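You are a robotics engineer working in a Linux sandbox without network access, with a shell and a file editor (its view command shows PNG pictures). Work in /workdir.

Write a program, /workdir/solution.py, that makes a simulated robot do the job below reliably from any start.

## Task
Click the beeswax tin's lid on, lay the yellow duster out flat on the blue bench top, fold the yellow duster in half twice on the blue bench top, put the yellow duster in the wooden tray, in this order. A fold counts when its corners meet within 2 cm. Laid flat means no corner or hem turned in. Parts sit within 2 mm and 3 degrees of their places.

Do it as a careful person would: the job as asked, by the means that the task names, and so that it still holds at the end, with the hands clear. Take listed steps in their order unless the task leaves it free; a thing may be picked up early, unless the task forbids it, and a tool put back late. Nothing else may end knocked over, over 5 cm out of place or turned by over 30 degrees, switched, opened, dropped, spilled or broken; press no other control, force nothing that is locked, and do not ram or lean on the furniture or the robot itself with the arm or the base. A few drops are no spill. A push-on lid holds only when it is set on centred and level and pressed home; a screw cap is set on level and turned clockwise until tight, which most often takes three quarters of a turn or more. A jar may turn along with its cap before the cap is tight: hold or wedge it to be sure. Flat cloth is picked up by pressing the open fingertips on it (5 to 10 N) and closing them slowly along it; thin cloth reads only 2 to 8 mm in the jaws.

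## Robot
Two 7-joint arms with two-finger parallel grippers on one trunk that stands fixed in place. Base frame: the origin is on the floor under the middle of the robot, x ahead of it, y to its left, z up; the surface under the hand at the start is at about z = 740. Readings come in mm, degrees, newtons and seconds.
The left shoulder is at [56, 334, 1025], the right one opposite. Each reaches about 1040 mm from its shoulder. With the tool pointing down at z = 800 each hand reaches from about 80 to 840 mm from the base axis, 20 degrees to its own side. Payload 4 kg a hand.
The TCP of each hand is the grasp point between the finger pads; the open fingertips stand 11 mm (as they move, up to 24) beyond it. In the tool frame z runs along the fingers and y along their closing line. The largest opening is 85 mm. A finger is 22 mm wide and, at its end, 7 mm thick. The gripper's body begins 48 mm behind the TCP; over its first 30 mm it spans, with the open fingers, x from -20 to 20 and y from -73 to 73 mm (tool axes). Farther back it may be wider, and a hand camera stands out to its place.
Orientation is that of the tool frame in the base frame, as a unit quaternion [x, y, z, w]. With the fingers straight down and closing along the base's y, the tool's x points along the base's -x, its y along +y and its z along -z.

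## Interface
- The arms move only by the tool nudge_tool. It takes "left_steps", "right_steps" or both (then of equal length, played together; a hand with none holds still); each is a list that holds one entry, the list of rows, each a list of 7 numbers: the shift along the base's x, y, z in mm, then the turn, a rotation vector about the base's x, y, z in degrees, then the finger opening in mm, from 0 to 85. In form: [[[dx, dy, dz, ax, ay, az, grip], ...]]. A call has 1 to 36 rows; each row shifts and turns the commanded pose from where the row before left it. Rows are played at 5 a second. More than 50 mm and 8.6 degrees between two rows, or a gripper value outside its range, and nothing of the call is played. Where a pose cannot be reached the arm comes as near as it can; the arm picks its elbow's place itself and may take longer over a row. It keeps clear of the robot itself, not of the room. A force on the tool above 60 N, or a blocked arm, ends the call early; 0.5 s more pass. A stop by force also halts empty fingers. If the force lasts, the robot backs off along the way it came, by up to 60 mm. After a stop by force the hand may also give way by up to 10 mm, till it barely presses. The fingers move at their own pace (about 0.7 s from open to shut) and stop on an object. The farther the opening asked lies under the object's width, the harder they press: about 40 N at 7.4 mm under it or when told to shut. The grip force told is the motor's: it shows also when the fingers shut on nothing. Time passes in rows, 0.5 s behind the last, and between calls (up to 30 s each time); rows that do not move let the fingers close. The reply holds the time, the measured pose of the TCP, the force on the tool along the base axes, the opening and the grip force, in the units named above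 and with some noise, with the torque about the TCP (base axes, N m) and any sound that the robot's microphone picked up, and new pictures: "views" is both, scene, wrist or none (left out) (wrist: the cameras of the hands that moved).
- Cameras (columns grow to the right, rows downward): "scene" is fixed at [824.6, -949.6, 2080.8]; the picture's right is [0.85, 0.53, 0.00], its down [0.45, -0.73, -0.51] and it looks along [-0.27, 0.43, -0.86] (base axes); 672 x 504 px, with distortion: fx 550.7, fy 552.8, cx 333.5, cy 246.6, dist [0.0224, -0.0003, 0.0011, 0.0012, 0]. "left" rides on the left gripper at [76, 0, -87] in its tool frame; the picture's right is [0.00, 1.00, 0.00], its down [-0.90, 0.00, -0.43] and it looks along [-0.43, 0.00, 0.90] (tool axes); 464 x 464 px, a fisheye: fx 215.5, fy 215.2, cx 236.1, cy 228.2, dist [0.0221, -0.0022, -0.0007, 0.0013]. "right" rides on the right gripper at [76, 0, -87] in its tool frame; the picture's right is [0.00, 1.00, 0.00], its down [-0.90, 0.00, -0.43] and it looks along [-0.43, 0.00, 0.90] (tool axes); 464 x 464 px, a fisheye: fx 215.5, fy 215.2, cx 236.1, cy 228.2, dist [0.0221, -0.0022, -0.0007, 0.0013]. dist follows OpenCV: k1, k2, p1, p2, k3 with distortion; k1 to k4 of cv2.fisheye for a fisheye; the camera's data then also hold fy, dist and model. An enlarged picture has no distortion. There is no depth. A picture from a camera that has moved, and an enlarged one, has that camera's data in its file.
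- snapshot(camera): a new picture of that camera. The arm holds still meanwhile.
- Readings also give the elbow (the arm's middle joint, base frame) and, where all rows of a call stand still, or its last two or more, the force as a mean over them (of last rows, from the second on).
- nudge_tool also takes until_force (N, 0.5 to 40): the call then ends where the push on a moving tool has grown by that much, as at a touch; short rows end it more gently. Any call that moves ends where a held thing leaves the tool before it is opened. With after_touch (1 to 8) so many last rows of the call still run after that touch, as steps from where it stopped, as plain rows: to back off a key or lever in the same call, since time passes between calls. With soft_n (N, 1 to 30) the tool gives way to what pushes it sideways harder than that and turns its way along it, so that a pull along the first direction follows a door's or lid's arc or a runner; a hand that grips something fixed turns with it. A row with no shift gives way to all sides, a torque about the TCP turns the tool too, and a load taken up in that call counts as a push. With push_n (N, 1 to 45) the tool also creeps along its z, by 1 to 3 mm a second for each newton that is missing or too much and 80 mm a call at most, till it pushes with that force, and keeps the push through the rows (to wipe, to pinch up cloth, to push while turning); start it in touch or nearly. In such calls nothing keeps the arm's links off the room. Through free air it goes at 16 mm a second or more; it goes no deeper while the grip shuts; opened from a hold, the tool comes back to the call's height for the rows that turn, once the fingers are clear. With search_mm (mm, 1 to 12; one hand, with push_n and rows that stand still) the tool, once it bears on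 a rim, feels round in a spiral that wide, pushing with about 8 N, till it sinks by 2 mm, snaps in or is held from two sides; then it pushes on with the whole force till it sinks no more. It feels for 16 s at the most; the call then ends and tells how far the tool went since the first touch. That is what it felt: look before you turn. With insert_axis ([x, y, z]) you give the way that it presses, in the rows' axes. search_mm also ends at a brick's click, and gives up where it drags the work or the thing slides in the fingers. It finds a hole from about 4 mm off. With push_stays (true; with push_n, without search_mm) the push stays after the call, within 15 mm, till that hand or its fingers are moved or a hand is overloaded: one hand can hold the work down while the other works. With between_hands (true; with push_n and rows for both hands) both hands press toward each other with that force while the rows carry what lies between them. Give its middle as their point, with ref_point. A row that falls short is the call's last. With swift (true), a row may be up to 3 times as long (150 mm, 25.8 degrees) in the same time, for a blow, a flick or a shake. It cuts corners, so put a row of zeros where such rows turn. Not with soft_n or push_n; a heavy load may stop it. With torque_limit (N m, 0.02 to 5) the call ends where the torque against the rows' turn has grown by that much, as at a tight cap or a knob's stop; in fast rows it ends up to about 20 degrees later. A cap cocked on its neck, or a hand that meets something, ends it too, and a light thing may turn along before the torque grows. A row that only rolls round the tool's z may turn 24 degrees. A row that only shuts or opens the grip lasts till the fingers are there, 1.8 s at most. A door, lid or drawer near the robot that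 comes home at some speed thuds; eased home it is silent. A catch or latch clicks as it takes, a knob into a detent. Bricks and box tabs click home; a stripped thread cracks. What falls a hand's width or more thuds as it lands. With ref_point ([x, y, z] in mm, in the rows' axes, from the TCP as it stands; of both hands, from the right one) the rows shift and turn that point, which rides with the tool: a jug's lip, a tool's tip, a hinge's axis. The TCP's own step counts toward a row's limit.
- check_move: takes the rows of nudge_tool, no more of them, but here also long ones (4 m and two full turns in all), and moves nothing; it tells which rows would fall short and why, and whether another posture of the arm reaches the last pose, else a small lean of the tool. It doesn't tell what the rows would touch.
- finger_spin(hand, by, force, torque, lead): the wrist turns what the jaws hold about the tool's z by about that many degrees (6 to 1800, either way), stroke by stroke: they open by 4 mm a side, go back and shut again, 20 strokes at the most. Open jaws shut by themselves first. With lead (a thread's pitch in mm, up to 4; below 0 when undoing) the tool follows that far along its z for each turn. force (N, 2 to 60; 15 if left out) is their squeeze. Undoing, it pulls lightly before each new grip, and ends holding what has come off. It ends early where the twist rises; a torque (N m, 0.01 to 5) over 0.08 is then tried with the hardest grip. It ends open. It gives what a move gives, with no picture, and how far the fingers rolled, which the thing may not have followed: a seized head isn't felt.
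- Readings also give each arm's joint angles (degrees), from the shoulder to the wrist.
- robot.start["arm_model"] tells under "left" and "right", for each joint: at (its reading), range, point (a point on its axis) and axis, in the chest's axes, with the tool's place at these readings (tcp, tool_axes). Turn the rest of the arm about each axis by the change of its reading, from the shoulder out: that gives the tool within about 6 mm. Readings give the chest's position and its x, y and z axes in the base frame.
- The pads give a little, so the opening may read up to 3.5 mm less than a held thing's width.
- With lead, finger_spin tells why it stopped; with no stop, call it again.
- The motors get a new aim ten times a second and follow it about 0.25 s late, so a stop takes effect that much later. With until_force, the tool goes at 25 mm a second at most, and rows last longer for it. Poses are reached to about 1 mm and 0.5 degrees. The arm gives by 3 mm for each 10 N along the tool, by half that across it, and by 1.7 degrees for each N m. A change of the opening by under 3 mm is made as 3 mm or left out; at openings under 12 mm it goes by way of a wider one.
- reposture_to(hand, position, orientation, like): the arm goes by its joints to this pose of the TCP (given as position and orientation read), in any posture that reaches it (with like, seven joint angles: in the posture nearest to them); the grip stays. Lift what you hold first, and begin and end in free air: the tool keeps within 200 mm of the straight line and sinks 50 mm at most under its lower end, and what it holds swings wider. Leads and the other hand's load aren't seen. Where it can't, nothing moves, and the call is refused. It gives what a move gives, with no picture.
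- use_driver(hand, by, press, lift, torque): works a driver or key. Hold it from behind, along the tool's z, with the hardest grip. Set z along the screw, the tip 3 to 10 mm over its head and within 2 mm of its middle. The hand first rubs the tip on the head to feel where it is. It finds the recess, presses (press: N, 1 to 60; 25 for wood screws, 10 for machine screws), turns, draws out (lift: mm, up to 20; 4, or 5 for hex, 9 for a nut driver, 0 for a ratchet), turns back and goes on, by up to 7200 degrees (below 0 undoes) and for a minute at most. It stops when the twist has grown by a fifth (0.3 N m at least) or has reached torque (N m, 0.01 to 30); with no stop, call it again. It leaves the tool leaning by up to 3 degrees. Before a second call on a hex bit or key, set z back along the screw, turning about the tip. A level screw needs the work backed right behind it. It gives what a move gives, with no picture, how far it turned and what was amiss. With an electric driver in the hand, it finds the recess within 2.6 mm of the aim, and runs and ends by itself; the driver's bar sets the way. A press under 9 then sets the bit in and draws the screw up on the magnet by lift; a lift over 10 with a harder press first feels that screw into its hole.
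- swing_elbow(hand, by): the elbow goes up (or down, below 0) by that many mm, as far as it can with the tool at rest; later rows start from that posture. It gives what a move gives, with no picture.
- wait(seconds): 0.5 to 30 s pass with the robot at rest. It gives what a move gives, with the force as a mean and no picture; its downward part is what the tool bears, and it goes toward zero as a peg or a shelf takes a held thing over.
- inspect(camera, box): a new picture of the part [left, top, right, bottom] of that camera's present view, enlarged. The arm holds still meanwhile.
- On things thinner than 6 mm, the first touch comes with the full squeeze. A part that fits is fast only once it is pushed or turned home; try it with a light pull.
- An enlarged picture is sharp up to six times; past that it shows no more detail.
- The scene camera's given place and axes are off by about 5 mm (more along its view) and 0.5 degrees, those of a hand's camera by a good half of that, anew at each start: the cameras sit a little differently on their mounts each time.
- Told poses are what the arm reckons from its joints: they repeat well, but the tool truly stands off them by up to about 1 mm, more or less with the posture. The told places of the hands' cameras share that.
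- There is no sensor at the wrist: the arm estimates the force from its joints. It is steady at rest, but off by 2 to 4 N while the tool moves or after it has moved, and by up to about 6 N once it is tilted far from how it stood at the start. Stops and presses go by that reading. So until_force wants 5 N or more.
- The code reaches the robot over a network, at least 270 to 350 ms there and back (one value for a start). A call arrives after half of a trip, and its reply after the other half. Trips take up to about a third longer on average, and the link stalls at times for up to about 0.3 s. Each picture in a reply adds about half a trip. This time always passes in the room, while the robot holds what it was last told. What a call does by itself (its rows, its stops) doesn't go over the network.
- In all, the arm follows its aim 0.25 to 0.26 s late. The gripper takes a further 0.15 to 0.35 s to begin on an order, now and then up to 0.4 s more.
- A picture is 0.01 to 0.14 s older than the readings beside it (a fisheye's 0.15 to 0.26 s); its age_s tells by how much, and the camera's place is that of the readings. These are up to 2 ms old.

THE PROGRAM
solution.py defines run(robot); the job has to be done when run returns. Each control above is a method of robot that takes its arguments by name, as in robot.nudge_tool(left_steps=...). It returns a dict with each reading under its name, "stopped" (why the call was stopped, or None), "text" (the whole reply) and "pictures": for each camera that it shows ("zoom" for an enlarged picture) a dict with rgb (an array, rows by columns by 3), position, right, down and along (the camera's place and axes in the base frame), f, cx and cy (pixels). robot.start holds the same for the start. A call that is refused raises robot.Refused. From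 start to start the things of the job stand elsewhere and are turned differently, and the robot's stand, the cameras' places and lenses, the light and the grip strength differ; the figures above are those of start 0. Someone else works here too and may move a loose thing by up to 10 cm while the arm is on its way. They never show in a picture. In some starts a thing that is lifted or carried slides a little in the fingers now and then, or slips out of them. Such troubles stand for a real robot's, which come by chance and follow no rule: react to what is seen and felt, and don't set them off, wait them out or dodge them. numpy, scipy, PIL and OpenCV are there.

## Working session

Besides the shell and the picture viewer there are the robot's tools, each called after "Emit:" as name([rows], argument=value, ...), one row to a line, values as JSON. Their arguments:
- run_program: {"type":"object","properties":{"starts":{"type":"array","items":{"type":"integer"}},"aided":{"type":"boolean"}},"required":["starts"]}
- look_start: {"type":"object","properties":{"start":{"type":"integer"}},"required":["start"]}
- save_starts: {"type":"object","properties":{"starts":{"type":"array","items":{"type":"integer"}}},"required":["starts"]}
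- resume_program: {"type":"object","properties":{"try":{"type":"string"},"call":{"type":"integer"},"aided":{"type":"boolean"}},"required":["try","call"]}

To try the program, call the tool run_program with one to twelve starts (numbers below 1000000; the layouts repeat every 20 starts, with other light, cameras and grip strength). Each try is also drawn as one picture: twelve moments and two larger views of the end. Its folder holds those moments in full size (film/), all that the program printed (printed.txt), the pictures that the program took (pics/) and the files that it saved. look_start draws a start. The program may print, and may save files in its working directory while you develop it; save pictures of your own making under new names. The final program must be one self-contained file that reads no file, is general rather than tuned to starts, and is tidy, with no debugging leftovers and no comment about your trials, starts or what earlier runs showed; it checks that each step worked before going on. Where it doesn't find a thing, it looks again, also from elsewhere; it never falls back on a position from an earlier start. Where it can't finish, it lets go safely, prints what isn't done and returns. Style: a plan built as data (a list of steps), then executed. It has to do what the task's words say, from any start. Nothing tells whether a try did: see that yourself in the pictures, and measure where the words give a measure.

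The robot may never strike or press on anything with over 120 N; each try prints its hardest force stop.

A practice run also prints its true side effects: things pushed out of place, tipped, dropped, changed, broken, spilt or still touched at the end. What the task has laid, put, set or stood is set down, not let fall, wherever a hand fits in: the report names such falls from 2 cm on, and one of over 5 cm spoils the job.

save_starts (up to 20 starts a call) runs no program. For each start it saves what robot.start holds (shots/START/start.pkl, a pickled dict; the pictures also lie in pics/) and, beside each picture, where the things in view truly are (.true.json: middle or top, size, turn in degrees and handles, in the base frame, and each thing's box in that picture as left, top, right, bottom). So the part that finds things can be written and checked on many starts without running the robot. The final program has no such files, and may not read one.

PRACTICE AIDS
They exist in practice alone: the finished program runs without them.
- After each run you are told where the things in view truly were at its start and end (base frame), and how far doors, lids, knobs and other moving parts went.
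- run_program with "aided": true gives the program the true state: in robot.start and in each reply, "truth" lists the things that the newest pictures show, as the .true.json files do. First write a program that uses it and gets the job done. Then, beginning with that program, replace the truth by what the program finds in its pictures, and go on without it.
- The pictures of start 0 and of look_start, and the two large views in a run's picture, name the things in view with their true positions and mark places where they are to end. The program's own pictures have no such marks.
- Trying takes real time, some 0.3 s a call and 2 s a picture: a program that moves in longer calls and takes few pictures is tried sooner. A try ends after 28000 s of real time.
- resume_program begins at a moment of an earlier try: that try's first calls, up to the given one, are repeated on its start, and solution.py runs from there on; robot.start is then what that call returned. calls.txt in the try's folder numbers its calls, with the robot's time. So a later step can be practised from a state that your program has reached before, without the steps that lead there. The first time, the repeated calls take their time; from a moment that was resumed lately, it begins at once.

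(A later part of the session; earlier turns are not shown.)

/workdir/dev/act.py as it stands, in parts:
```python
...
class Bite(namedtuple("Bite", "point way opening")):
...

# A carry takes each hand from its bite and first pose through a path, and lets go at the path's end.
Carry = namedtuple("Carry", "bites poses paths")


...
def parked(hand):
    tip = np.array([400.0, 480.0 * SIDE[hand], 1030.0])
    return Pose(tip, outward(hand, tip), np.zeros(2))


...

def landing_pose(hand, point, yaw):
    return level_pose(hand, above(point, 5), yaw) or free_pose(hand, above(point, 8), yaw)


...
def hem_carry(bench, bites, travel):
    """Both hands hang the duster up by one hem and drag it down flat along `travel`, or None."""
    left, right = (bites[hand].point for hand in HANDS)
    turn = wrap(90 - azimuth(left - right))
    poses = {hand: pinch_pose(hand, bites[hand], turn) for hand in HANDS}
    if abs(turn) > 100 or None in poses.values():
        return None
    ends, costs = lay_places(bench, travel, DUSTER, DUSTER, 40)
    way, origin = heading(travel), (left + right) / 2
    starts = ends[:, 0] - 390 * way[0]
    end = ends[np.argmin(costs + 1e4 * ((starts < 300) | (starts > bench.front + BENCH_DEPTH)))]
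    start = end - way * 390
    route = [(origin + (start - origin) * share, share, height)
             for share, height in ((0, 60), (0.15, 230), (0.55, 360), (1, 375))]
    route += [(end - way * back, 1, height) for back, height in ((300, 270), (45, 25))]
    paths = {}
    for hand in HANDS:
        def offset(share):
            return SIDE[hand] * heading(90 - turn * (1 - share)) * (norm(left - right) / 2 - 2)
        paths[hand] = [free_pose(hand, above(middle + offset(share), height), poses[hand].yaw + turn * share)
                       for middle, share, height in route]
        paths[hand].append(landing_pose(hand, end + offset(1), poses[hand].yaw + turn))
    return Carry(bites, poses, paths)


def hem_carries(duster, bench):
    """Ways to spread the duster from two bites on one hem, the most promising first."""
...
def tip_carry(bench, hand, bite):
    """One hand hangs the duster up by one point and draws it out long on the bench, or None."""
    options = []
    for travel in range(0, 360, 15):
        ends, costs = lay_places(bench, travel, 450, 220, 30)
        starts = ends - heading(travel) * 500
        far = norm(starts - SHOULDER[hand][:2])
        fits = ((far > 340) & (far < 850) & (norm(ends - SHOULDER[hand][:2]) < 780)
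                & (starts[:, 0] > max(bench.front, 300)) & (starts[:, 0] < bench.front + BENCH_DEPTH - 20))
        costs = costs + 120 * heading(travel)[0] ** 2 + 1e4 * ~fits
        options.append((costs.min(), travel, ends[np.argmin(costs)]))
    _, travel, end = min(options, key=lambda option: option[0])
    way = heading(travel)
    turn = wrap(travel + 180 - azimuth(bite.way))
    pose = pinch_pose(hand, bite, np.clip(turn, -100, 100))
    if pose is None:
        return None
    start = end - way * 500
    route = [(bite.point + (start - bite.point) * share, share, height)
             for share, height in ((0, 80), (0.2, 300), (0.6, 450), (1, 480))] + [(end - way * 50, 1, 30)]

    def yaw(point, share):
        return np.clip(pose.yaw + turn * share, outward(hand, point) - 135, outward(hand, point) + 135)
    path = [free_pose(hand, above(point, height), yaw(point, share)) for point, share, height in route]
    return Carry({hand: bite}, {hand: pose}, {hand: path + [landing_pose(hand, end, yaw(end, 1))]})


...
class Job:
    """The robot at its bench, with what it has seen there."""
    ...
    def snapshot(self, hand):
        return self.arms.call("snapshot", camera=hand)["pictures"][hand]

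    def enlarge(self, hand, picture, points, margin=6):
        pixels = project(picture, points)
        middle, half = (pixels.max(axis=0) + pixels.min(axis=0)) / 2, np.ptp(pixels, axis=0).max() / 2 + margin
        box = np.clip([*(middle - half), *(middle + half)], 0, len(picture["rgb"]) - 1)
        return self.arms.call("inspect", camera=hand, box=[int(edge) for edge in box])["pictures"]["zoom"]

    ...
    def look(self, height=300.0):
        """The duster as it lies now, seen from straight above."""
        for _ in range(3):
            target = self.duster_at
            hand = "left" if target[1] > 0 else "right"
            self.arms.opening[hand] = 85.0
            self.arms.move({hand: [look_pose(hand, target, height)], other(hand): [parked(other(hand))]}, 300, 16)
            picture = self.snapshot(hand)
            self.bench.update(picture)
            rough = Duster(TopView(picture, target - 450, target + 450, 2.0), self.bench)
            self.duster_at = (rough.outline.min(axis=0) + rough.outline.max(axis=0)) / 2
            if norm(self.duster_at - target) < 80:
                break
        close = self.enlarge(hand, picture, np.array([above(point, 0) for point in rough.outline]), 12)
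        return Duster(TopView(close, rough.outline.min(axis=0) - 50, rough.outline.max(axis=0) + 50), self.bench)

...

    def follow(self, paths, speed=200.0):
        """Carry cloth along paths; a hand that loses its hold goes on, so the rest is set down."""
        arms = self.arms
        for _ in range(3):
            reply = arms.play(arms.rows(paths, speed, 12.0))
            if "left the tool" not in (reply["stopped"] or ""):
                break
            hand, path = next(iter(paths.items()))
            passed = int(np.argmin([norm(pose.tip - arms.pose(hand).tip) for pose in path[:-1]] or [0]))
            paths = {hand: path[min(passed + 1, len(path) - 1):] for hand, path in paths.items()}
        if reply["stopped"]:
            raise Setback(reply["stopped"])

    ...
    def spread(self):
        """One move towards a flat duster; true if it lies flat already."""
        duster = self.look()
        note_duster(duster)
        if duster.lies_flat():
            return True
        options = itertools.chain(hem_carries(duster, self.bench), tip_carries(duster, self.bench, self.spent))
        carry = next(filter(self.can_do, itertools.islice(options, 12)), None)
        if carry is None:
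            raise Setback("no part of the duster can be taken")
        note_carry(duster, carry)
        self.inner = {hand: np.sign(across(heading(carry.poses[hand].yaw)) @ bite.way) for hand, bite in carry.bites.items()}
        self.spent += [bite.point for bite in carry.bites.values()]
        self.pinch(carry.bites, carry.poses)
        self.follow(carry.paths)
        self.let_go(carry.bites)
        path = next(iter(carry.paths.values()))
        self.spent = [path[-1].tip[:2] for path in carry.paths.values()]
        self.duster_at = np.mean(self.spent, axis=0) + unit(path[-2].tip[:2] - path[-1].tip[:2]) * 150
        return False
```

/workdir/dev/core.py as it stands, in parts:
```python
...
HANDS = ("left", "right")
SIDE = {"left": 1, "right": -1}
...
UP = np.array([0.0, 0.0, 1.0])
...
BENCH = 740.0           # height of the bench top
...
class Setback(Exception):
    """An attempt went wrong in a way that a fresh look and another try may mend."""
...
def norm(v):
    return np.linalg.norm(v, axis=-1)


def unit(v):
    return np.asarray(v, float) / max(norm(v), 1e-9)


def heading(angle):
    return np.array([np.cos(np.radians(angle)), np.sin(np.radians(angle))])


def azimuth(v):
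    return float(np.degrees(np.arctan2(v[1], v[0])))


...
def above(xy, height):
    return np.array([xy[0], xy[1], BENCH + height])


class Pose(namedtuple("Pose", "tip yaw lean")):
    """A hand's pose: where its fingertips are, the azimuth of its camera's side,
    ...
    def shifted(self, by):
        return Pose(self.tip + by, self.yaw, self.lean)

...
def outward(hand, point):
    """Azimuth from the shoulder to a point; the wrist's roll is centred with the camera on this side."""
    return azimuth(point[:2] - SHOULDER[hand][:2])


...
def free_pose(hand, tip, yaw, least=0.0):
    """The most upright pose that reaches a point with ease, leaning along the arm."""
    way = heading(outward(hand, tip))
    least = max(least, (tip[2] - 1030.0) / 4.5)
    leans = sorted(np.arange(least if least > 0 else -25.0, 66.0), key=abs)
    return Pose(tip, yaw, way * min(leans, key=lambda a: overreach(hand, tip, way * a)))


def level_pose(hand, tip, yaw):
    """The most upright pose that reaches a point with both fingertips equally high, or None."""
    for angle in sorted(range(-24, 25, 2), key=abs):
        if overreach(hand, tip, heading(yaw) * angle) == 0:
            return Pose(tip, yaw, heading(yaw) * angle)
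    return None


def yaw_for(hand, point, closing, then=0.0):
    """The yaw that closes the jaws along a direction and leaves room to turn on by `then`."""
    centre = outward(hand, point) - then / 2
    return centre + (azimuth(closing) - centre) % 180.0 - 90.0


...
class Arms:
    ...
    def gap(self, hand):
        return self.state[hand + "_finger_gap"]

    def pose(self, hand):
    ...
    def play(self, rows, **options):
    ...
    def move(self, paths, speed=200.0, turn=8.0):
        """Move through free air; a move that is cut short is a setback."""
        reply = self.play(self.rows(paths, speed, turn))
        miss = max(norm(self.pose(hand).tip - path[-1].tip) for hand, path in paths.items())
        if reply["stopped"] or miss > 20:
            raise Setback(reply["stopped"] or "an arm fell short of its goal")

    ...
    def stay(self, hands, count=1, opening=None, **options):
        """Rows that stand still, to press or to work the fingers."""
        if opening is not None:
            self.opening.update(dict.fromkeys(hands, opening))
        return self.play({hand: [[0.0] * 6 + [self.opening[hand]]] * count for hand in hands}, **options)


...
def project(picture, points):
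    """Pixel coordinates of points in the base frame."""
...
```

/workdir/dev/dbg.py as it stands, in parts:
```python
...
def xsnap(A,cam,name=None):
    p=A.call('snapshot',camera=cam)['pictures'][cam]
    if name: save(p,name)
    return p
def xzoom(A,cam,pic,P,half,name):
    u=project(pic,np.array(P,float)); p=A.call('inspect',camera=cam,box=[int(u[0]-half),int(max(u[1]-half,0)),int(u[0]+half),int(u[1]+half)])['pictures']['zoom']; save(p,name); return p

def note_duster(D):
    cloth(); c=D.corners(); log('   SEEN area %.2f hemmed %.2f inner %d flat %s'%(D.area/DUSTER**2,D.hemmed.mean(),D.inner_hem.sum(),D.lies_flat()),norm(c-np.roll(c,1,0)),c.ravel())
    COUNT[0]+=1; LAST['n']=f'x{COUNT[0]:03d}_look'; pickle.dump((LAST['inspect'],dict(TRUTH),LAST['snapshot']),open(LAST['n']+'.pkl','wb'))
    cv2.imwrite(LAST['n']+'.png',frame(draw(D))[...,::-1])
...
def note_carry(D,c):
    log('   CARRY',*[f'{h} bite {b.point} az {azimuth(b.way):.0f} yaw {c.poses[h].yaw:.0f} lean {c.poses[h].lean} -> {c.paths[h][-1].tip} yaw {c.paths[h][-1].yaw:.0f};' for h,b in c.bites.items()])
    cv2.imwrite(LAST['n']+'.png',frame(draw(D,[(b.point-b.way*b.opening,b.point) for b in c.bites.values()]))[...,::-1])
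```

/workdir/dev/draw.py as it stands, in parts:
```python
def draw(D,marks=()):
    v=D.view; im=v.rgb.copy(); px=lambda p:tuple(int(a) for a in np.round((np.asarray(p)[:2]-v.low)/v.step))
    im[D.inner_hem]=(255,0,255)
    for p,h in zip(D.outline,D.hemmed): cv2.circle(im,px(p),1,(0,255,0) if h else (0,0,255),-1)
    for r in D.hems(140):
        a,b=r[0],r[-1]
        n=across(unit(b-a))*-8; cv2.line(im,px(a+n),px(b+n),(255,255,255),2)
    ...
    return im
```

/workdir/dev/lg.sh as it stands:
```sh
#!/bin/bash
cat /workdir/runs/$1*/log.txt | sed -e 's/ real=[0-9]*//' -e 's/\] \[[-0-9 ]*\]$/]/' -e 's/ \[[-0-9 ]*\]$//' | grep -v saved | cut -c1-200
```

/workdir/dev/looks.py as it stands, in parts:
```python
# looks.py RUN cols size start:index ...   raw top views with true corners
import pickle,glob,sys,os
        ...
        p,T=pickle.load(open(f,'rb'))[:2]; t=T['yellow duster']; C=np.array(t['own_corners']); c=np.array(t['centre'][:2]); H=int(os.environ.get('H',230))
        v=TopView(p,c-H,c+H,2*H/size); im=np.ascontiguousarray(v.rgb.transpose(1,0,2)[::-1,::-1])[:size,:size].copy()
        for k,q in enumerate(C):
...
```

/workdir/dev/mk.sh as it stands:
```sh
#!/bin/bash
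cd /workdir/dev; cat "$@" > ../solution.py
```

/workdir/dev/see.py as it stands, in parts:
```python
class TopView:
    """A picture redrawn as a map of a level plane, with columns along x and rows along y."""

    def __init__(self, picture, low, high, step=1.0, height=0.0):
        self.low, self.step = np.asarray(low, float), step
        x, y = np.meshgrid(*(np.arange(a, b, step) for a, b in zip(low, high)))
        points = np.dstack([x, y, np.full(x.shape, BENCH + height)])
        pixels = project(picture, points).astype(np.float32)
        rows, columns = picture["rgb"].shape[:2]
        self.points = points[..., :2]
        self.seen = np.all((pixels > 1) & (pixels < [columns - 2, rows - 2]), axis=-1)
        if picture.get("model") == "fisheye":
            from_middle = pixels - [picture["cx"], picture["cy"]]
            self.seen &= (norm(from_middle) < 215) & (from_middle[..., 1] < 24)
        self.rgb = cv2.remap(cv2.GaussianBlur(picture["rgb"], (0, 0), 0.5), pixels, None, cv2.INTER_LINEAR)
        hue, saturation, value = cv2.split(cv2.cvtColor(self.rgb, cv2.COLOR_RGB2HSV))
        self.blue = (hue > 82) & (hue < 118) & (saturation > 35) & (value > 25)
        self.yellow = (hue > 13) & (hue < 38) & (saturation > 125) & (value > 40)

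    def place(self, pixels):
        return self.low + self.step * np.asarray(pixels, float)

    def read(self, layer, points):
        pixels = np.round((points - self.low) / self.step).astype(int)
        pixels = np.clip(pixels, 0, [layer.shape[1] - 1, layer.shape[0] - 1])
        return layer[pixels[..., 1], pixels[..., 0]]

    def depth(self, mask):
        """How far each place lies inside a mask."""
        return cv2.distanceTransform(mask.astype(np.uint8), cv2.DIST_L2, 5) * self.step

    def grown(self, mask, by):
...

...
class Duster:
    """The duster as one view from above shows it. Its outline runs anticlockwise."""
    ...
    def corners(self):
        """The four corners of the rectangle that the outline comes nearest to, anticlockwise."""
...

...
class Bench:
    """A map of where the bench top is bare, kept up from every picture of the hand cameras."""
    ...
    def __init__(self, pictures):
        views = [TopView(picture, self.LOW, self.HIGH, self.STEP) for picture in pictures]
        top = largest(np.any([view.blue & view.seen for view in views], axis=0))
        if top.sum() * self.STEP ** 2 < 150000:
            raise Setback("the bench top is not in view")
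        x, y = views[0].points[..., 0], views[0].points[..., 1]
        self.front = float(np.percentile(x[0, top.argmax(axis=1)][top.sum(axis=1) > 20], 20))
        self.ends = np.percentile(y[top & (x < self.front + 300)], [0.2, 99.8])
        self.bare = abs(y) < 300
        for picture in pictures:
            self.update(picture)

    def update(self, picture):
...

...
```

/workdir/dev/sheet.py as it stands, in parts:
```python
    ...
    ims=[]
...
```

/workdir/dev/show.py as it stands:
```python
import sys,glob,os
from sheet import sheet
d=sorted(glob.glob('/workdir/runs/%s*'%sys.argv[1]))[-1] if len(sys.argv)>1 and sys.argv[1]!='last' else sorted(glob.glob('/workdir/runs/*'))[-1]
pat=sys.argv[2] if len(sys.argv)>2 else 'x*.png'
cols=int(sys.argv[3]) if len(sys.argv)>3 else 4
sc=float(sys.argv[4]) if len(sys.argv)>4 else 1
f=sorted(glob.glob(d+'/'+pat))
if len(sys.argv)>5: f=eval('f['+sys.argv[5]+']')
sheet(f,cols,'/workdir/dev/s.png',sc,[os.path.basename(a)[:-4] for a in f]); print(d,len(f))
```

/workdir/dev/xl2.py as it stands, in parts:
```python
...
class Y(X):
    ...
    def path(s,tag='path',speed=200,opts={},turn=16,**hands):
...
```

```bash
cd /workdir/dev; python3 - <<'E'
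import re
s=open('see.py').read()
a=s.index('class TopView'); b=s.index('        hue, saturation, value')
s=s[:a]+'''class TopView:
    """Pictures redrawn as one map of a level plane, with columns along x and rows along y."""

    def __init__(self, pictures, low, high, step=1.0, height=0.0):
        self.low, self.step = np.asarray(low, float), step
        self.points = np.dstack(np.meshgrid(*(np.arange(a, b, step) for a, b in zip(low, high))))
        plane = np.dstack([self.points, np.full(self.points.shape[:2], BENCH + height)])
        self.rgb = np.zeros(plane.shape, np.uint8)
        self.seen = np.zeros(plane.shape[:2], bool)
        for picture in pictures:
            pixels = project(picture, plane).astype(np.float32)
            fresh = ~self.seen & np.all((pixels > 1) & (pixels < np.subtract(picture["rgb"].shape[1::-1], 2)), axis=-1)
            if picture.get("model") == "fisheye":
                from_middle = pixels - [picture["cx"], picture["cy"]]
                fresh &= (norm(from_middle) < 215) & (from_middle[..., 1] < 24)
            smooth = cv2.GaussianBlur(picture["rgb"], (0, 0), 0.5)
            self.rgb[fresh] = cv2.remap(smooth, pixels, None, cv2.INTER_LINEAR)[fresh]
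            self.seen |= fresh
'''+s[b:]
s=s.replace('return cv2.distanceTransform(mask.astype(np.uint8), cv2.DIST_L2, 5) * self.step','return np.minimum(cv2.distanceTransform(mask.astype(np.uint8), cv2.DIST_L2, 5), 1e4) * self.step')
s=s.replace('TopView(picture, self.LOW','TopView([picture], self.LOW')
open('see.py','w').write(s)

s=open('act.py').read()
s=s.replace('rough = Duster(TopView(picture, target','rough = Duster(TopView([picture], target')
a=s.index('        close = self.enlarge(hand, picture, np.array([above(point, 0) for point in rough.outline]), 12)'); b=s.index('    def follow')
s=s[:a]+'''        count = 1 if np.ptp(rough.outline, axis=0).max() < 260 else 4
        spots = rough.view.points[rough.view.grown(rough.mask, 16)]
        sector = (np.degrees(np.arctan2(*(spots - self.duster_at).T[::-1])) - outward(hand, target)) % 360 * count // 360
        pictures = [self.enlarge(hand, picture, np.c_[part, np.full(len(part), BENCH)], 2)
                    for part in (spots[sector == index] for index in range(count)) if len(part) > 50]
        LAST['pics'] = pictures + [picture]
        return Duster(TopView(pictures + [picture], spots.min(axis=0) - 35, spots.max(axis=0) + 35), self.bench)

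    def pinch(self, carry):
        """Press the open fingertips on the cloth and close them along it."""
        arms, bites = self.arms, carry.bites
        arms.opening.update({hand: bite.opening for hand, bite in bites.items()})
        paths = {hand: [pose.shifted(UP * 90), pose.shifted(UP * 15), pose] for hand, pose in carry.poses.items()}
        paths.update({hand: [parked(hand)] * 3 for hand in HANDS if hand not in bites})
        arms.move(paths, [300, 200, 60], 16)
        arms.stay(bites, 5, push_n=8)
        arms.opening.update(dict.fromkeys(bites, 0.0))
        arms.play({hand: [[*(bite.way * bite.opening * share), 0, 0, 0, 0, opening]
                          for share, opening in ((0.2, 5), (0.2, 5), (0.08, 5), (0.01, 5), (0.01, 5), (0, 0))]
                   for hand, bite in bites.items()}, push_n=8)
        if not all(1.7 < arms.gap(hand) < 16 for hand in bites):
            self.let_go(carry)
            raise Setback("the pinch did not take the cloth")

    def let_go(self, carry, draw=0.0):
        """Open the fingers along the bench, which smooths the pinched ridge out, and lift them."""
        arms, bites = self.arms, carry.bites
        arms.stay(bites, 3, push_n=5)
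        arms.opening.update({hand: bite.opening for hand, bite in bites.items()})
        arms.play({hand: [[*(-carry.way(hand, arms.pose(hand)) * (bite.opening / 2 + draw) * share), 0, 0, 0, 0, bite.opening]
                          for share in (0.3, 0.3, 0.2, 0.1, 0.1)] for hand, bite in bites.items()}, push_n=5)
        arms.move({hand: [free_pose(hand, arms.pose(hand).tip + UP * 90, arms.pose(hand).yaw)] for hand in bites})

'''+s[b:]
s=s.replace('''# A carry takes each hand from its bite and first pose through a path, and lets go at the path's end.
Carry = namedtuple("Carry", "bites poses paths")
''','''class Carry(namedtuple("Carry", "bites poses paths")):
    """For each hand that takes part: its bite, its pose there, and its path to where it lets go."""

    def way(self, hand, pose):
        """The direction of a hand's bite once the hand has turned to a pose."""
        return heading(azimuth(self.bites[hand].way) + pose.yaw - self.poses[hand].yaw)
''')
s=s.replace('''def landing_pose(hand, point, yaw):
    return level_pose(hand, above(point, 5), yaw) or free_pose(hand, above(point, 8), yaw)
''','''def landing(hand, point, yaw, inward):
    """Poses that set a pinch down while drawing it back a little, so that its free end spreads outward."""
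    last = level_pose(hand, above(point, 4), yaw) or free_pose(hand, above(point, 8), yaw)
    return [last.shifted(np.r_[-inward * 12, 26]), last.shifted(np.r_[-inward * 12, 14]), last]
''')
s=s.replace("((300, 270), (45, 25))]","((290, 285), (60, 70))]")
s=s.replace("paths[hand].append(landing_pose(hand, end + offset(1), poses[hand].yaw + turn))","paths[hand] += landing(hand, end + offset(1) * (1 - 18 / norm(left - right)), poses[hand].yaw + turn,\n                               heading(azimuth(bites[hand].way) + turn))")
s=s.replace("[(end - way * 50, 1, 30)]","[(end - way * 50, 1, 60)]")
s=s.replace("path + [landing_pose(hand, end, yaw(end, 1))]","path + landing(hand, end, yaw(end, 1), -way)")
a=s.index('        self.inner = '); b=s.index('        path = next(iter(carry.paths')
s=s[:a]+'''        self.spent += [bite.point for bite in carry.bites.values()]
        self.pinch(carry)
        self.follow(carry.paths)
        self.let_go(carry, 16)
'''+s[b:]
s=s.replace("unit(path[-2].tip[:2] - path[-1].tip[:2]) * 150","unit(path[-5].tip[:2] - path[-1].tip[:2]) * 150")
open('act.py','w').write(s)
s=open('dbg.py').read()
s=s.replace("pickle.dump((LAST['inspect'],dict(TRUTH),LAST['snapshot'])","pickle.dump((LAST['pics'],dict(TRUTH))")
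open('dbg.py','w').write(s)
s=open('looks.py').read().replace("v=TopView(p,","v=TopView(p if isinstance(p,list) else [p],")
open('looks.py','w').write(s)
E
cat > xr.py <<'E'
def resumed(robot):
    J=Job(robot); A=J.arms
    A.opening={h:85. for h in HANDS}
    A.move({h:[Pose(np.array([350.,y,1010.]),0.,np.zeros(2))] for h,y in (('left',300.),('right',-300.))},300,16)
    J.bench=Bench([J.snapshot(h) for h in HANDS]); J.duster_at=Duster(J.bench.view,J.bench).centre
    return J
def side(J,name,P,half=70):
    if 'scene' not in LAST: LAST['scene']=xsnap(J.arms,'scene')
    return xzoom(J.arms,'scene',LAST['scene'],P,half,name)
def mid(J): return np.mean([J.arms.pose(h).tip for h in HANDS],0)
E
cat > e9.py <<'E'
def run(robot):
    J=resumed(robot); A=J.arms
    D=J.look(); note_duster(D)
    cs=hem_carries(D,J.bench)
    c=[c for c in cs if min(b.point[0] for b in c.bites.values())>560][0]
    note_carry(D,c); J.pinch(c)
    J.follow({h:p[:3] for h,p in c.paths.items()})
    side(J,'hang',mid(J)-UP*160)
    A.stay(HANDS,15); side(J,'hang2',mid(J)-UP*160)
    A.play({h:[[0,0,d,0,0,0,0] for d in (90,-140,140,-140,140,-90,0)] for h in HANDS},swift=True)
    side(J,'shakez',mid(J)-UP*160)
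    A.play({h:[[d,0,0,0,0,0,0] for d in (70,-140,140,-140,140,-70,0)] for h in HANDS},swift=True)
    A.stay(HANDS,8)
    side(J,'shakex',mid(J)-UP*160)
    J.follow({h:p[3:5] for h,p in c.paths.items()})
    side(J,'touch',mid(J)-UP*160)
    J.follow({h:p[5:] for h,p in c.paths.items()})
    side(J,'down',mid(J)-[130,0,0])
    J.let_go(c,16)
    J.duster_at=mid(J)[:2]-[150,0]
    note_duster(J.look())
E
./mk.sh core.py see.py act.py draw.py dbg.py xr.py e9.py
```

```text
(no output)
```

Emit:
resume_program(try="runs/012_start7", call=58, aided=true)

```text
start 7: the program ran to its end; ended at 190 s after 35 calls; force stops 0; side effects: none; picture: runs/013_start7/film.png
truly, at the start (base frame, mm): beeswax tin middle [493.0, 283.0, 754.0], turned -9.0 degrees; beeswax lid middle [410.0, 443.0, 745.0], turned 58.0 degrees; yellow duster middle [425.0, -65.0, 759.0], its own corners [[462.0, -10.0, 741.0], [544.0, -85.0, 741.0], [397.0, -27.0, 789.0], [397.0, 20.0, 741.0]], 22% lying open; blue bench top top [628.0, -10.0, 740.0], turned -90.0 degrees; duster tray top [491.0, -460.0, 745.0], turned -91.0 degrees; pink t-shirt middle [798.0, 425.0, 776.0], its own corners (two of the hem, then the upper outer ends) [[728.0, 423.0, 746.0], [789.0, 424.0, 746.0], [828.0, 329.0, 745.0], [741.0, 506.0, 749.0]], the middle of its top edge [883.0, 427.0, 747.0], 19% lying open; wash basket middle [793.0, 420.0, 777.0], turned -90.0 degrees
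truly, at the end (base frame, mm): beeswax tin middle [493.0, 283.0, 754.0], turned -9.0 degrees; beeswax lid middle [410.0, 443.0, 745.0], turned 58.0 degrees; yellow duster middle [569.0, -1.0, 742.0], its own corners [[733.0, -163.0, 741.0], [402.0, -164.0, 741.0], [403.0, 170.0, 741.0], [678.0, 105.0, 741.0]], 95% lying open; blue bench top top [628.0, -10.0, 740.0], turned -90.0 degrees; duster tray top [491.0, -460.0, 745.0], turned -91.0 degrees
```

```bash
cd /workdir/dev; ./lg.sh 013 | cut -c1-170; python3 show.py 013 'x*.png' 4 0.75
```

```text
[resumed] t=132.0 #1 l:[350.8, 299.6, 1032.7] F[-1.1, -1.7, -1.4] g84.9/0.0 r:[351.0, -301.1, 1033.6] F[0.0, -0.7, -1.3] g85.2/0.1
[look] t=136.1 #4 l:[398.3, 479.6, 1053.6] F[0.2, -1.8, -0.1] g84.9/0.0 r:[425.3, -37.0, 1062.3] F[-1.1, -1.4, -2.0] g85.2/0.1
   cloth [[682, -134, 741], [419, -138, 741], [351, 187, 741], [656, 163, 741]] 763.0 0.94
   SEEN area 0.97 hemmed 0.80 inner 0 flat False [337.4 290.1 317.6 316. ] [ 396.5 -147.1  686.2 -132.7  674.3  184.7  358.4  188.1]
   CARRY left bite [651.  126.9] az -123 yaw -33 lean [ 0. -0.] -> [690.   85.9 744. ] yaw -33; right bite [653.3 -86.5] az 126 yaw 36 lean [0. 0.] -> [ 690.  -105.9  744
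[pinch] t=143.7 #10 l:[664.3, 145.9, 765.1] F[0.4, -1.5, 1.1] g44.1/0.0 r:[665.9, -104.1, 765.2] F[-0.7, 0.1, -1.2] g44.4/0.0
[pinch] t=145.5 #11 l:[665.3, 146.0, 763.5] F[-0.7, -1.6, 6.8] g44.7/1.0 r:[666.5, -104.1, 762.7] F[-2.8, -0.3, 8.6] g44.7/0.9
[pinch] t=152.4 #12 l:[655.0, 127.7, 766.2] F[1.9, -0.1, 7.2] g2.7/14.3 r:[655.2, -85.9, 765.2] F[0.3, -1.1, 7.4] g2.7/9.5
[follow] t=155.7 #13 l:[449.7, 110.6, 1115.1] F[0.7, -1.9, 0.1] g2.4/13.6 r:[451.4, -104.5, 1114.0] F[-0.2, 0.6, -0.5] g2.4/8.6
[run] t=160.6 #16 l:[450.0, 110.9, 1115.6] F[1.3, -2.2, 0.5] g2.4/13.8 r:[451.8, -104.2, 1114.5] F[-0.3, 1.3, -0.4] g2.4/8.9
[run] t=164.7 #18 l:[449.6, 111.3, 1115.8] F[0.7, -1.2, 1.0] g2.4/14.1 r:[451.9, -104.2, 1115.1] F[-0.2, 1.9, -0.2] g2.4/8.9
[run] t=168.2 #20 l:[449.9, 110.9, 1116.0] F[0.5, -2.0, 0.8] g2.4/14.2 r:[451.2, -104.0, 1114.6] F[0.0, -1.2, -1.9] g2.4/8.9
[run] t=170.6 #21 l:[449.4, 111.4, 1115.8] F[0.0, -1.3, 0.2] g2.4/13.7 r:[451.2, -104.2, 1114.2] F[0.1, -1.2, -1.7] g2.4/8.4
[follow] t=173.8 #23 l:[401.1, 94.6, 1047.5] F[1.0, -0.5, 0.1] g2.4/13.8 r:[401.0, -114.6, 1047.8] F[-0.4, 0.1, -0.3] g2.4/9.1
[follow] t=177.9 #25 l:[689.5, 85.5, 767.9] F[-0.5, -0.2, 1.1] g2.7/13.8 r:[689.0, -105.9, 766.8] F[-0.4, 0.0, 0.2] g2.4/9.1
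[let_go] t=179.9 #27 l:[689.5, 85.4, 766.7] F[-0.6, 0.5, 4.5] g2.7/14.0 r:[689.1, -105.6, 765.7] F[-1.3, -0.1, 4.9] g2.4/9.0
[let_go] t=181.7 #28 l:[709.7, 117.1, 763.7] F[0.2, -2.7, 0.9] g44.7/0.4 r:[711.5, -136.2, 763.1] F[-3.5, 2.4, 3.3] g44.4/0.4
[let_go] t=184.0 #29 l:[709.9, 117.6, 853.0] F[0.3, -1.0, -0.2] g44.7/0.0 r:[711.7, -137.5, 849.5] F[-1.3, -0.5, -1.0] g44.4/0.0
[look] t=187.5 #30 l:[401.8, 479.4, 1052.3] F[-1.3, -0.5, 0.9] g44.7/0.0 r:[509.8, -42.4, 1062.9] F[-1.1, -0.5, -1.1] g85.2/0.1
   cloth [[733, -163, 741], [402, -164, 741], [403, 170, 741], [678, 105, 741]] 764.0 0.95
   SEEN area 1.00 hemmed 0.95 inner 0 flat False [331.7 328.4 324.5 280. ] [ 408.3 -163.8  736.6 -163.9  687.7  156.9  407.9  167.9]
/workdir/runs/013_start7 8
```

View /workdir/dev/s.png

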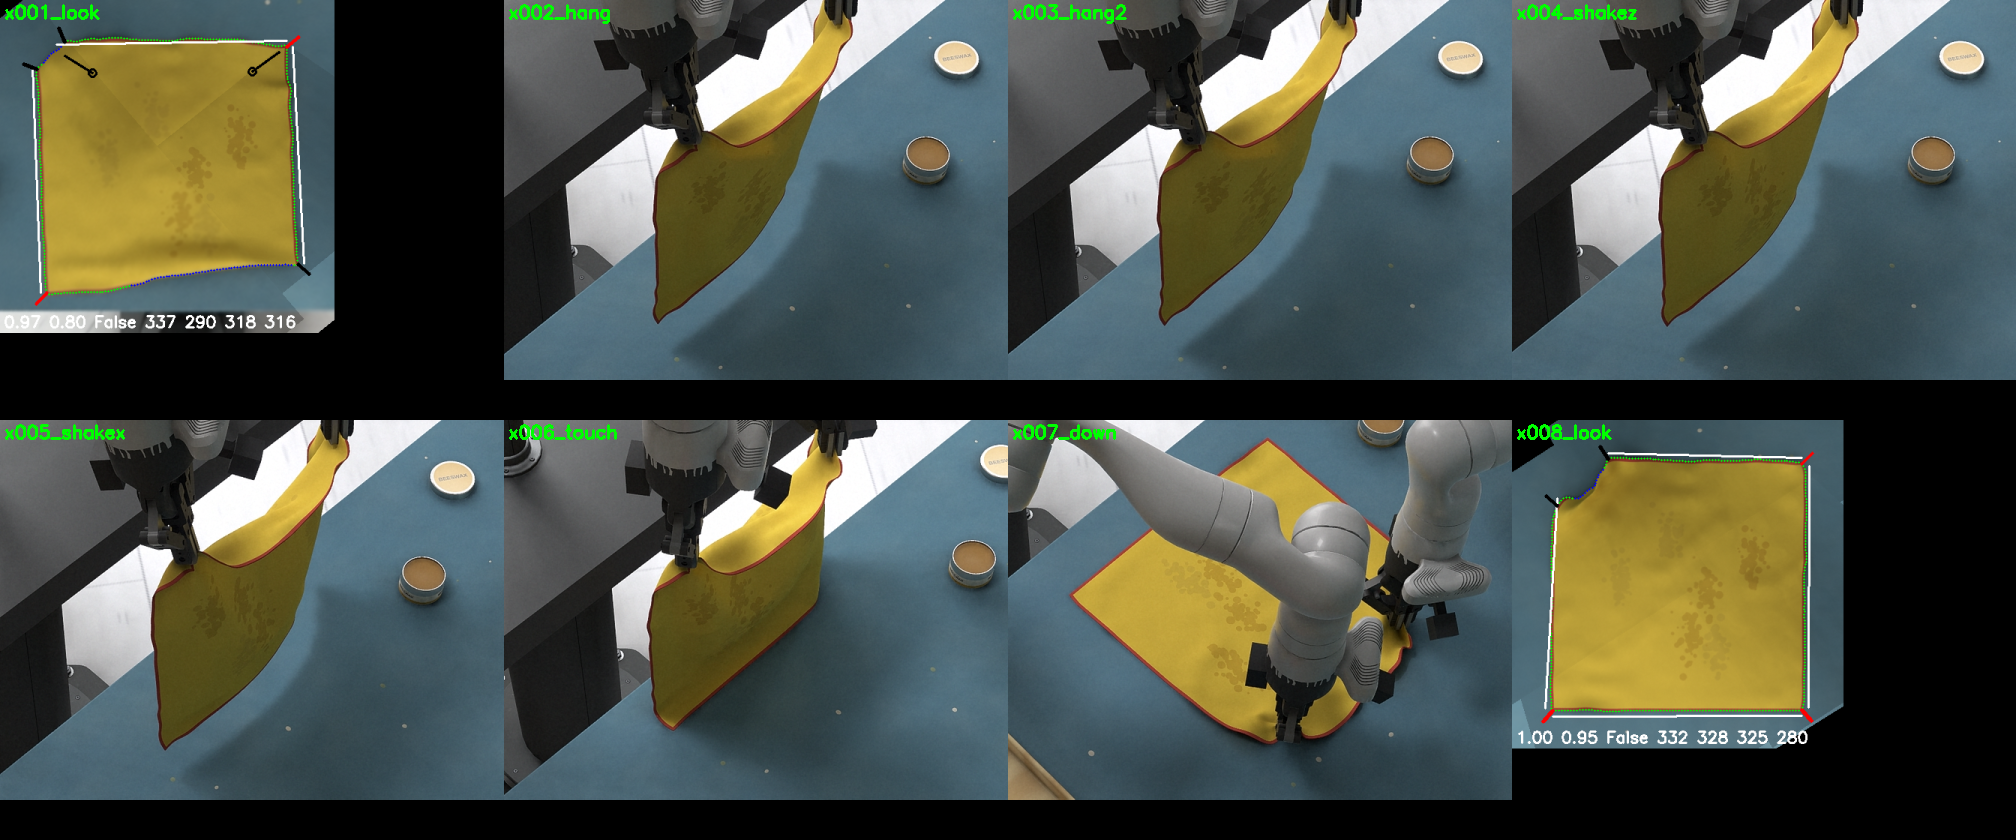

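```bash
cd /workdir/dev
python3 - <<'E'
s=open('see.py').read()
a=s.index('        for picture in pictures:\n            pixels'); b=s.index('        hue, saturation, value')
s=s[:a]+'''        for index, picture in enumerate(pictures):
            pixels = project(picture, plane).astype(np.float32)
            seen = np.all((pixels > 1) & (pixels < np.subtract(picture["rgb"].shape[1::-1], 2)), axis=-1)
            if picture.get("model") == "fisheye":
                from_middle = pixels - [picture["cx"], picture["cy"]]
                seen &= (norm(from_middle) < 215) & (from_middle[..., 1] < 24)
            rgb = cv2.remap(cv2.GaussianBlur(picture["rgb"], (0, 0), 0.5), pixels, None, cv2.INTER_LINEAR)
            shared = seen & self.seen
            gain = self.rgb[shared].sum(axis=0) / (rgb[shared].sum(axis=0) + 1.0) if shared.any() else 1.0
            self.rgb[seen] = np.clip(rgb[seen] * gain, 0, 255)
            self.seen |= seen
'''.replace('for index, picture in enumerate(pictures)','for picture in pictures')+s[b:]
s=s.replace('"""Pictures redrawn as one map of a level plane, with columns along x and rows along y."""','"""Pictures redrawn, each over the one before, as a map of a level plane with columns along x and rows along y."""')
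open('see.py','w').write(s)
s=open('act.py').read()
s=s.replace("LAST['pics'] = pictures + [picture]","LAST['pics'] = [picture] + pictures").replace("TopView(pictures + [picture]","TopView([picture] + pictures")
open('act.py','w').write(s)
E
cat >> xr.py <<'E'
def sympinch(J,mids,ways,opening=44,f=8,leans=None,stage=5):
    A=J.arms; poses={}
    for h in mids:
        poses[h]=level_pose(h,above(mids[h],2.5),yaw_for(h,mids[h],ways[h]))
    A.opening.update({h:opening for h in mids})
    paths={h:[p.shifted(UP*90),p.shifted(UP*15),p] for h,p in poses.items()}
    paths.update({h:[parked(h)]*3 for h in HANDS if h not in mids})
    A.move(paths,[300,200,60],16); A.stay(mids,5,push_n=f)
    A.opening.update(dict.fromkeys(mids,0.))
    A.play({h:[[0]*6+[o] for o in (stage,0)] for h in mids},push_n=f)
    return poses
E
cat > e10.py <<'E'
def run(robot):
    J=resumed(robot); A=J.arms
    mids={'left':np.array([521.,187.-15]),'right':np.array([516.,-136.+15])}
    ways={'left':heading(0),'right':heading(0)}
    P=sympinch(J,mids,ways)
    side(J,'pinched',mid(J))
    def at(x,hgt,k=0): return {h:[free_pose(h,above([x,mids[h][1]-SIDE[h]*k],hgt),P[h].yaw)] for h in HANDS}
    def seq(*a): return {h:sum((d[h] for d in a),[]) for h in HANDS}
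    J.follow(seq(at(518,100,1),at(460,200,1)))
    side(J,'hang',mid(J)-UP*80)
    J.follow(seq(at(450,175,1),at(510,130,1),at(620,35,1),at(650,6,1)),150)
    side(J,'down',mid(J)-[80,0,0])
    A.stay(HANDS,1,24)
    A.move({h:[A.pose(h).shifted(np.array([25,0,4.])),A.pose(h).shifted(np.array([30,0,90.]))] for h in HANDS},[80,200])
    side(J,'free',mid(J)-[80,0,90])
    J.duster_at=np.array([580.,20])
    D=J.look(); note_duster(D)
    C=corners(); c=D.corners(); m=c.mean(0)
    w=unit(C[2,:2]-C[1,:2]); h='right'
    P=sympinch(J,{h:m},{h:w})
    side(J,'pinched2',A.pose(h).tip,50)
    J.follow({h:[free_pose(h,above(m,100),P[h].yaw),free_pose(h,above(m+w*60,200),P[h].yaw)]})
    side(J,'hang2',A.pose(h).tip-UP*80,50)
    J.follow({h:[free_pose(h,above(m+w*d,z),P[h].yaw) for d,z in ((70,175),(10,130),(-100,35),(-130,8))]},150)
    A.stay([h],1,28)
    A.move({h:[A.pose(h).shifted(np.r_[-w*25,4.]),A.pose(h).shifted(np.r_[-w*30,90.])]},[80,200])
    J.duster_at=m-w*60
    D=J.look(); note_duster(D)
    side(J,'end',above(m-w*60,0),40)
E
./mk.sh core.py see.py act.py draw.py dbg.py xr.py e10.py
```

```text
(no output)
```

Emit:
resume_program(try="runs/012_start7", call=58, aided=true)

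```text
start 7: the program ran to its end; ended at 198 s after 37 calls; force stops 0; side effects: none; picture: runs/014_start7/film.png
truly, at the start (base frame, mm): beeswax tin middle [493.0, 283.0, 754.0], turned -9.0 degrees; beeswax lid middle [410.0, 443.0, 745.0], turned 58.0 degrees; yellow duster middle [425.0, -65.0, 759.0], its own corners [[462.0, -10.0, 741.0], [544.0, -85.0, 741.0], [397.0, -27.0, 789.0], [397.0, 20.0, 741.0]], 22% lying open; blue bench top top [628.0, -10.0, 740.0], turned -90.0 degrees; duster tray top [491.0, -460.0, 745.0], turned -91.0 degrees; pink t-shirt middle [798.0, 425.0, 776.0], its own corners (two of the hem, then the upper outer ends) [[728.0, 423.0, 746.0], [789.0, 424.0, 746.0], [828.0, 329.0, 745.0], [741.0, 506.0, 749.0]], the middle of its top edge [883.0, 427.0, 747.0], 19% lying open; wash basket middle [793.0, 420.0, 777.0], turned -90.0 degrees
truly, at the end (base frame, mm): beeswax tin middle [493.0, 283.0, 754.0], turned -9.0 degrees; beeswax lid middle [410.0, 443.0, 745.0], turned 58.0 degrees; yellow duster middle [479.0, 32.0, 756.0], its own corners [[576.0, -26.0, 741.0], [468.0, 115.0, 748.0], [440.0, 149.0, 741.0], [475.0, 148.0, 751.0]], 24% lying open; blue bench top top [628.0, -10.0, 740.0], turned -90.0 degrees; duster tray top [491.0, -460.0, 745.0], turned -91.0 degrees; wooden tray middle [491.0, -460.0, 755.0], turned -91.0 degrees
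```

```bash
cd /workdir/dev; ./lg.sh 014 | cut -c1-170; python3 show.py 014 'x*.png' 5 0.7
```

```text
[resumed] t=132.0 #1 l:[349.9, 299.7, 1032.4] F[-1.5, -1.8, -2.2] g84.9/0.1 r:[350.6, -301.2, 1032.8] F[0.1, -0.8, -0.8] g85.2/0.1
[sympinch] t=136.2 #4 l:[520.8, 172.1, 765.6] F[0.7, -0.8, -0.6] g44.1/0.1 r:[516.6, -121.2, 765.3] F[0.1, -1.0, -0.7] g44.4/0.1
[sympinch] t=138.0 #5 l:[521.5, 172.1, 763.3] F[0.0, -0.2, 8.7] g44.4/0.8 r:[517.6, -121.1, 762.9] F[-0.4, -2.7, 7.6] g44.7/1.0
[sympinch] t=145.7 #6 l:[521.2, 171.2, 765.8] F[-2.3, -2.9, 6.6] g5.1/2.4 r:[518.7, -119.8, 765.5] F[-0.1, 0.2, 8.2] g7.5/6.2
[follow] t=148.3 #9 l:[515.7, 172.1, 860.5] F[1.0, -0.6, 0.5] g2.4/20.5 r:[513.9, -120.8, 859.0] F[-0.7, -0.2, -0.4] g0.0/15.4
     > stopped in row 4 (right hand): the held thing left the tool; the commanded pose is now the measured one
[follow] t=150.5 #10 l:[459.9, 171.2, 963.0] F[0.1, 0.5, -0.4] g2.4/21.1 r:[459.5, -120.0, 962.5] F[0.0, -0.5, -1.6] g0.0/15.6
[follow] t=154.3 #12 l:[650.2, 170.5, 769.5] F[-0.8, -0.8, 2.6] g2.4/20.4 r:[649.4, -119.2, 768.6] F[-1.8, 0.2, -1.2] g0.0/16.1
[run] t=156.4 #14 l:[649.6, 170.3, 768.3] F[1.2, -0.9, 0.3] g24.3/0.1 r:[650.3, -119.4, 768.9] F[-2.0, 0.3, -1.5] g24.0/0.0
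[run] t=158.2 #15 l:[680.1, 170.6, 859.4] F[1.8, -1.5, 0.1] g24.3/0.1 r:[679.9, -119.4, 859.2] F[0.0, -0.5, -1.9] g24.0/0.0
[look] t=161.8 #17 l:[528.6, 50.9, 1062.6] F[-1.5, 1.0, 0.0] g85.2/0.0 r:[400.2, -480.2, 1053.2] F[-1.6, 0.2, -1.1] g24.0/0.2
[look] t=164.5 #19 l:[475.2, 139.4, 1063.5] F[1.1, 0.8, -0.9] g85.2/0.1 r:[400.0, -480.0, 1053.3] F[-2.4, -0.4, -0.6] g24.0/0.0
   cloth [[649, 51, 741], [367, 19, 741], [565, 285, 741], [544, 224, 747]] 775.0 0.52
   SEEN area 0.54 hemmed 0.91 inner 0 flat False [333.3 158.5 292.2 160.1] [370.8  17.8 512.2 -53.9 687.6 179.8 568.2 286.3]
[sympinch] t=172.2 #25 l:[400.6, 482.0, 1051.9] F[0.5, -0.2, 1.1] g85.2/0.1 r:[533.9, 107.0, 765.9] F[-1.3, 0.0, 0.7] g44.1/0.5
[sympinch] t=174.0 #26 l:[400.5, 481.9, 1052.0] F[0.7, -0.4, 1.1] g85.2/0.0 r:[534.3, 107.8, 764.3] F[-2.3, -0.9, 8.7] g44.4/1.2
[sympinch] t=181.7 #27 l:[400.5, 481.9, 1052.0] F[0.8, -0.4, 0.8] g85.2/0.0 r:[536.1, 108.2, 767.0] F[-0.8, -0.4, 8.9] g7.5/6.5
[follow] t=184.3 #29 l:[400.7, 481.9, 1051.9] F[0.4, 1.1, 0.8] g85.2/0.0 r:[565.6, 152.9, 956.1] F[-0.7, 1.0, -2.1] g5.1/1.8
[follow] t=187.9 #31 l:[400.6, 481.9, 1051.8] F[0.2, -0.2, 0.8] g85.2/0.0 r:[457.7, 3.4, 773.3] F[0.5, 2.0, 2.4] g5.7/2.6
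[run] t=190.2 #32 l:[400.6, 481.9, 1051.9] F[0.2, -0.3, 0.7] g85.2/0.0 r:[457.9, 3.0, 771.1] F[-0.6, -0.9, 1.3] g27.6/0.0
[run] t=192.0 #33 l:[400.6, 481.9, 1051.8] F[0.1, -0.3, 0.8] g85.2/0.1 r:[439.7, -21.2, 860.7] F[-0.2, -0.2, -2.2] g27.6/0.0
[look] t=195.6 #34 l:[447.0, 91.7, 1062.9] F[0.2, -3.6, -1.5] g85.2/0.1 r:[400.0, -479.8, 1053.4] F[-0.4, -0.2, -1.4] g27.6/0.0
   cloth [[576, -26, 741], [468, 115, 748], [440, 149, 741], [475, 148, 751]] 778.0 0.24
   SEEN area 0.25 hemmed 0.56 inner 505 flat False [125.  146.1 170.9 166.5] [385.3  38.4 483.9 -69.4 587.6  66.4 443.1 149.2]
/workdir/runs/014_start7 9
```

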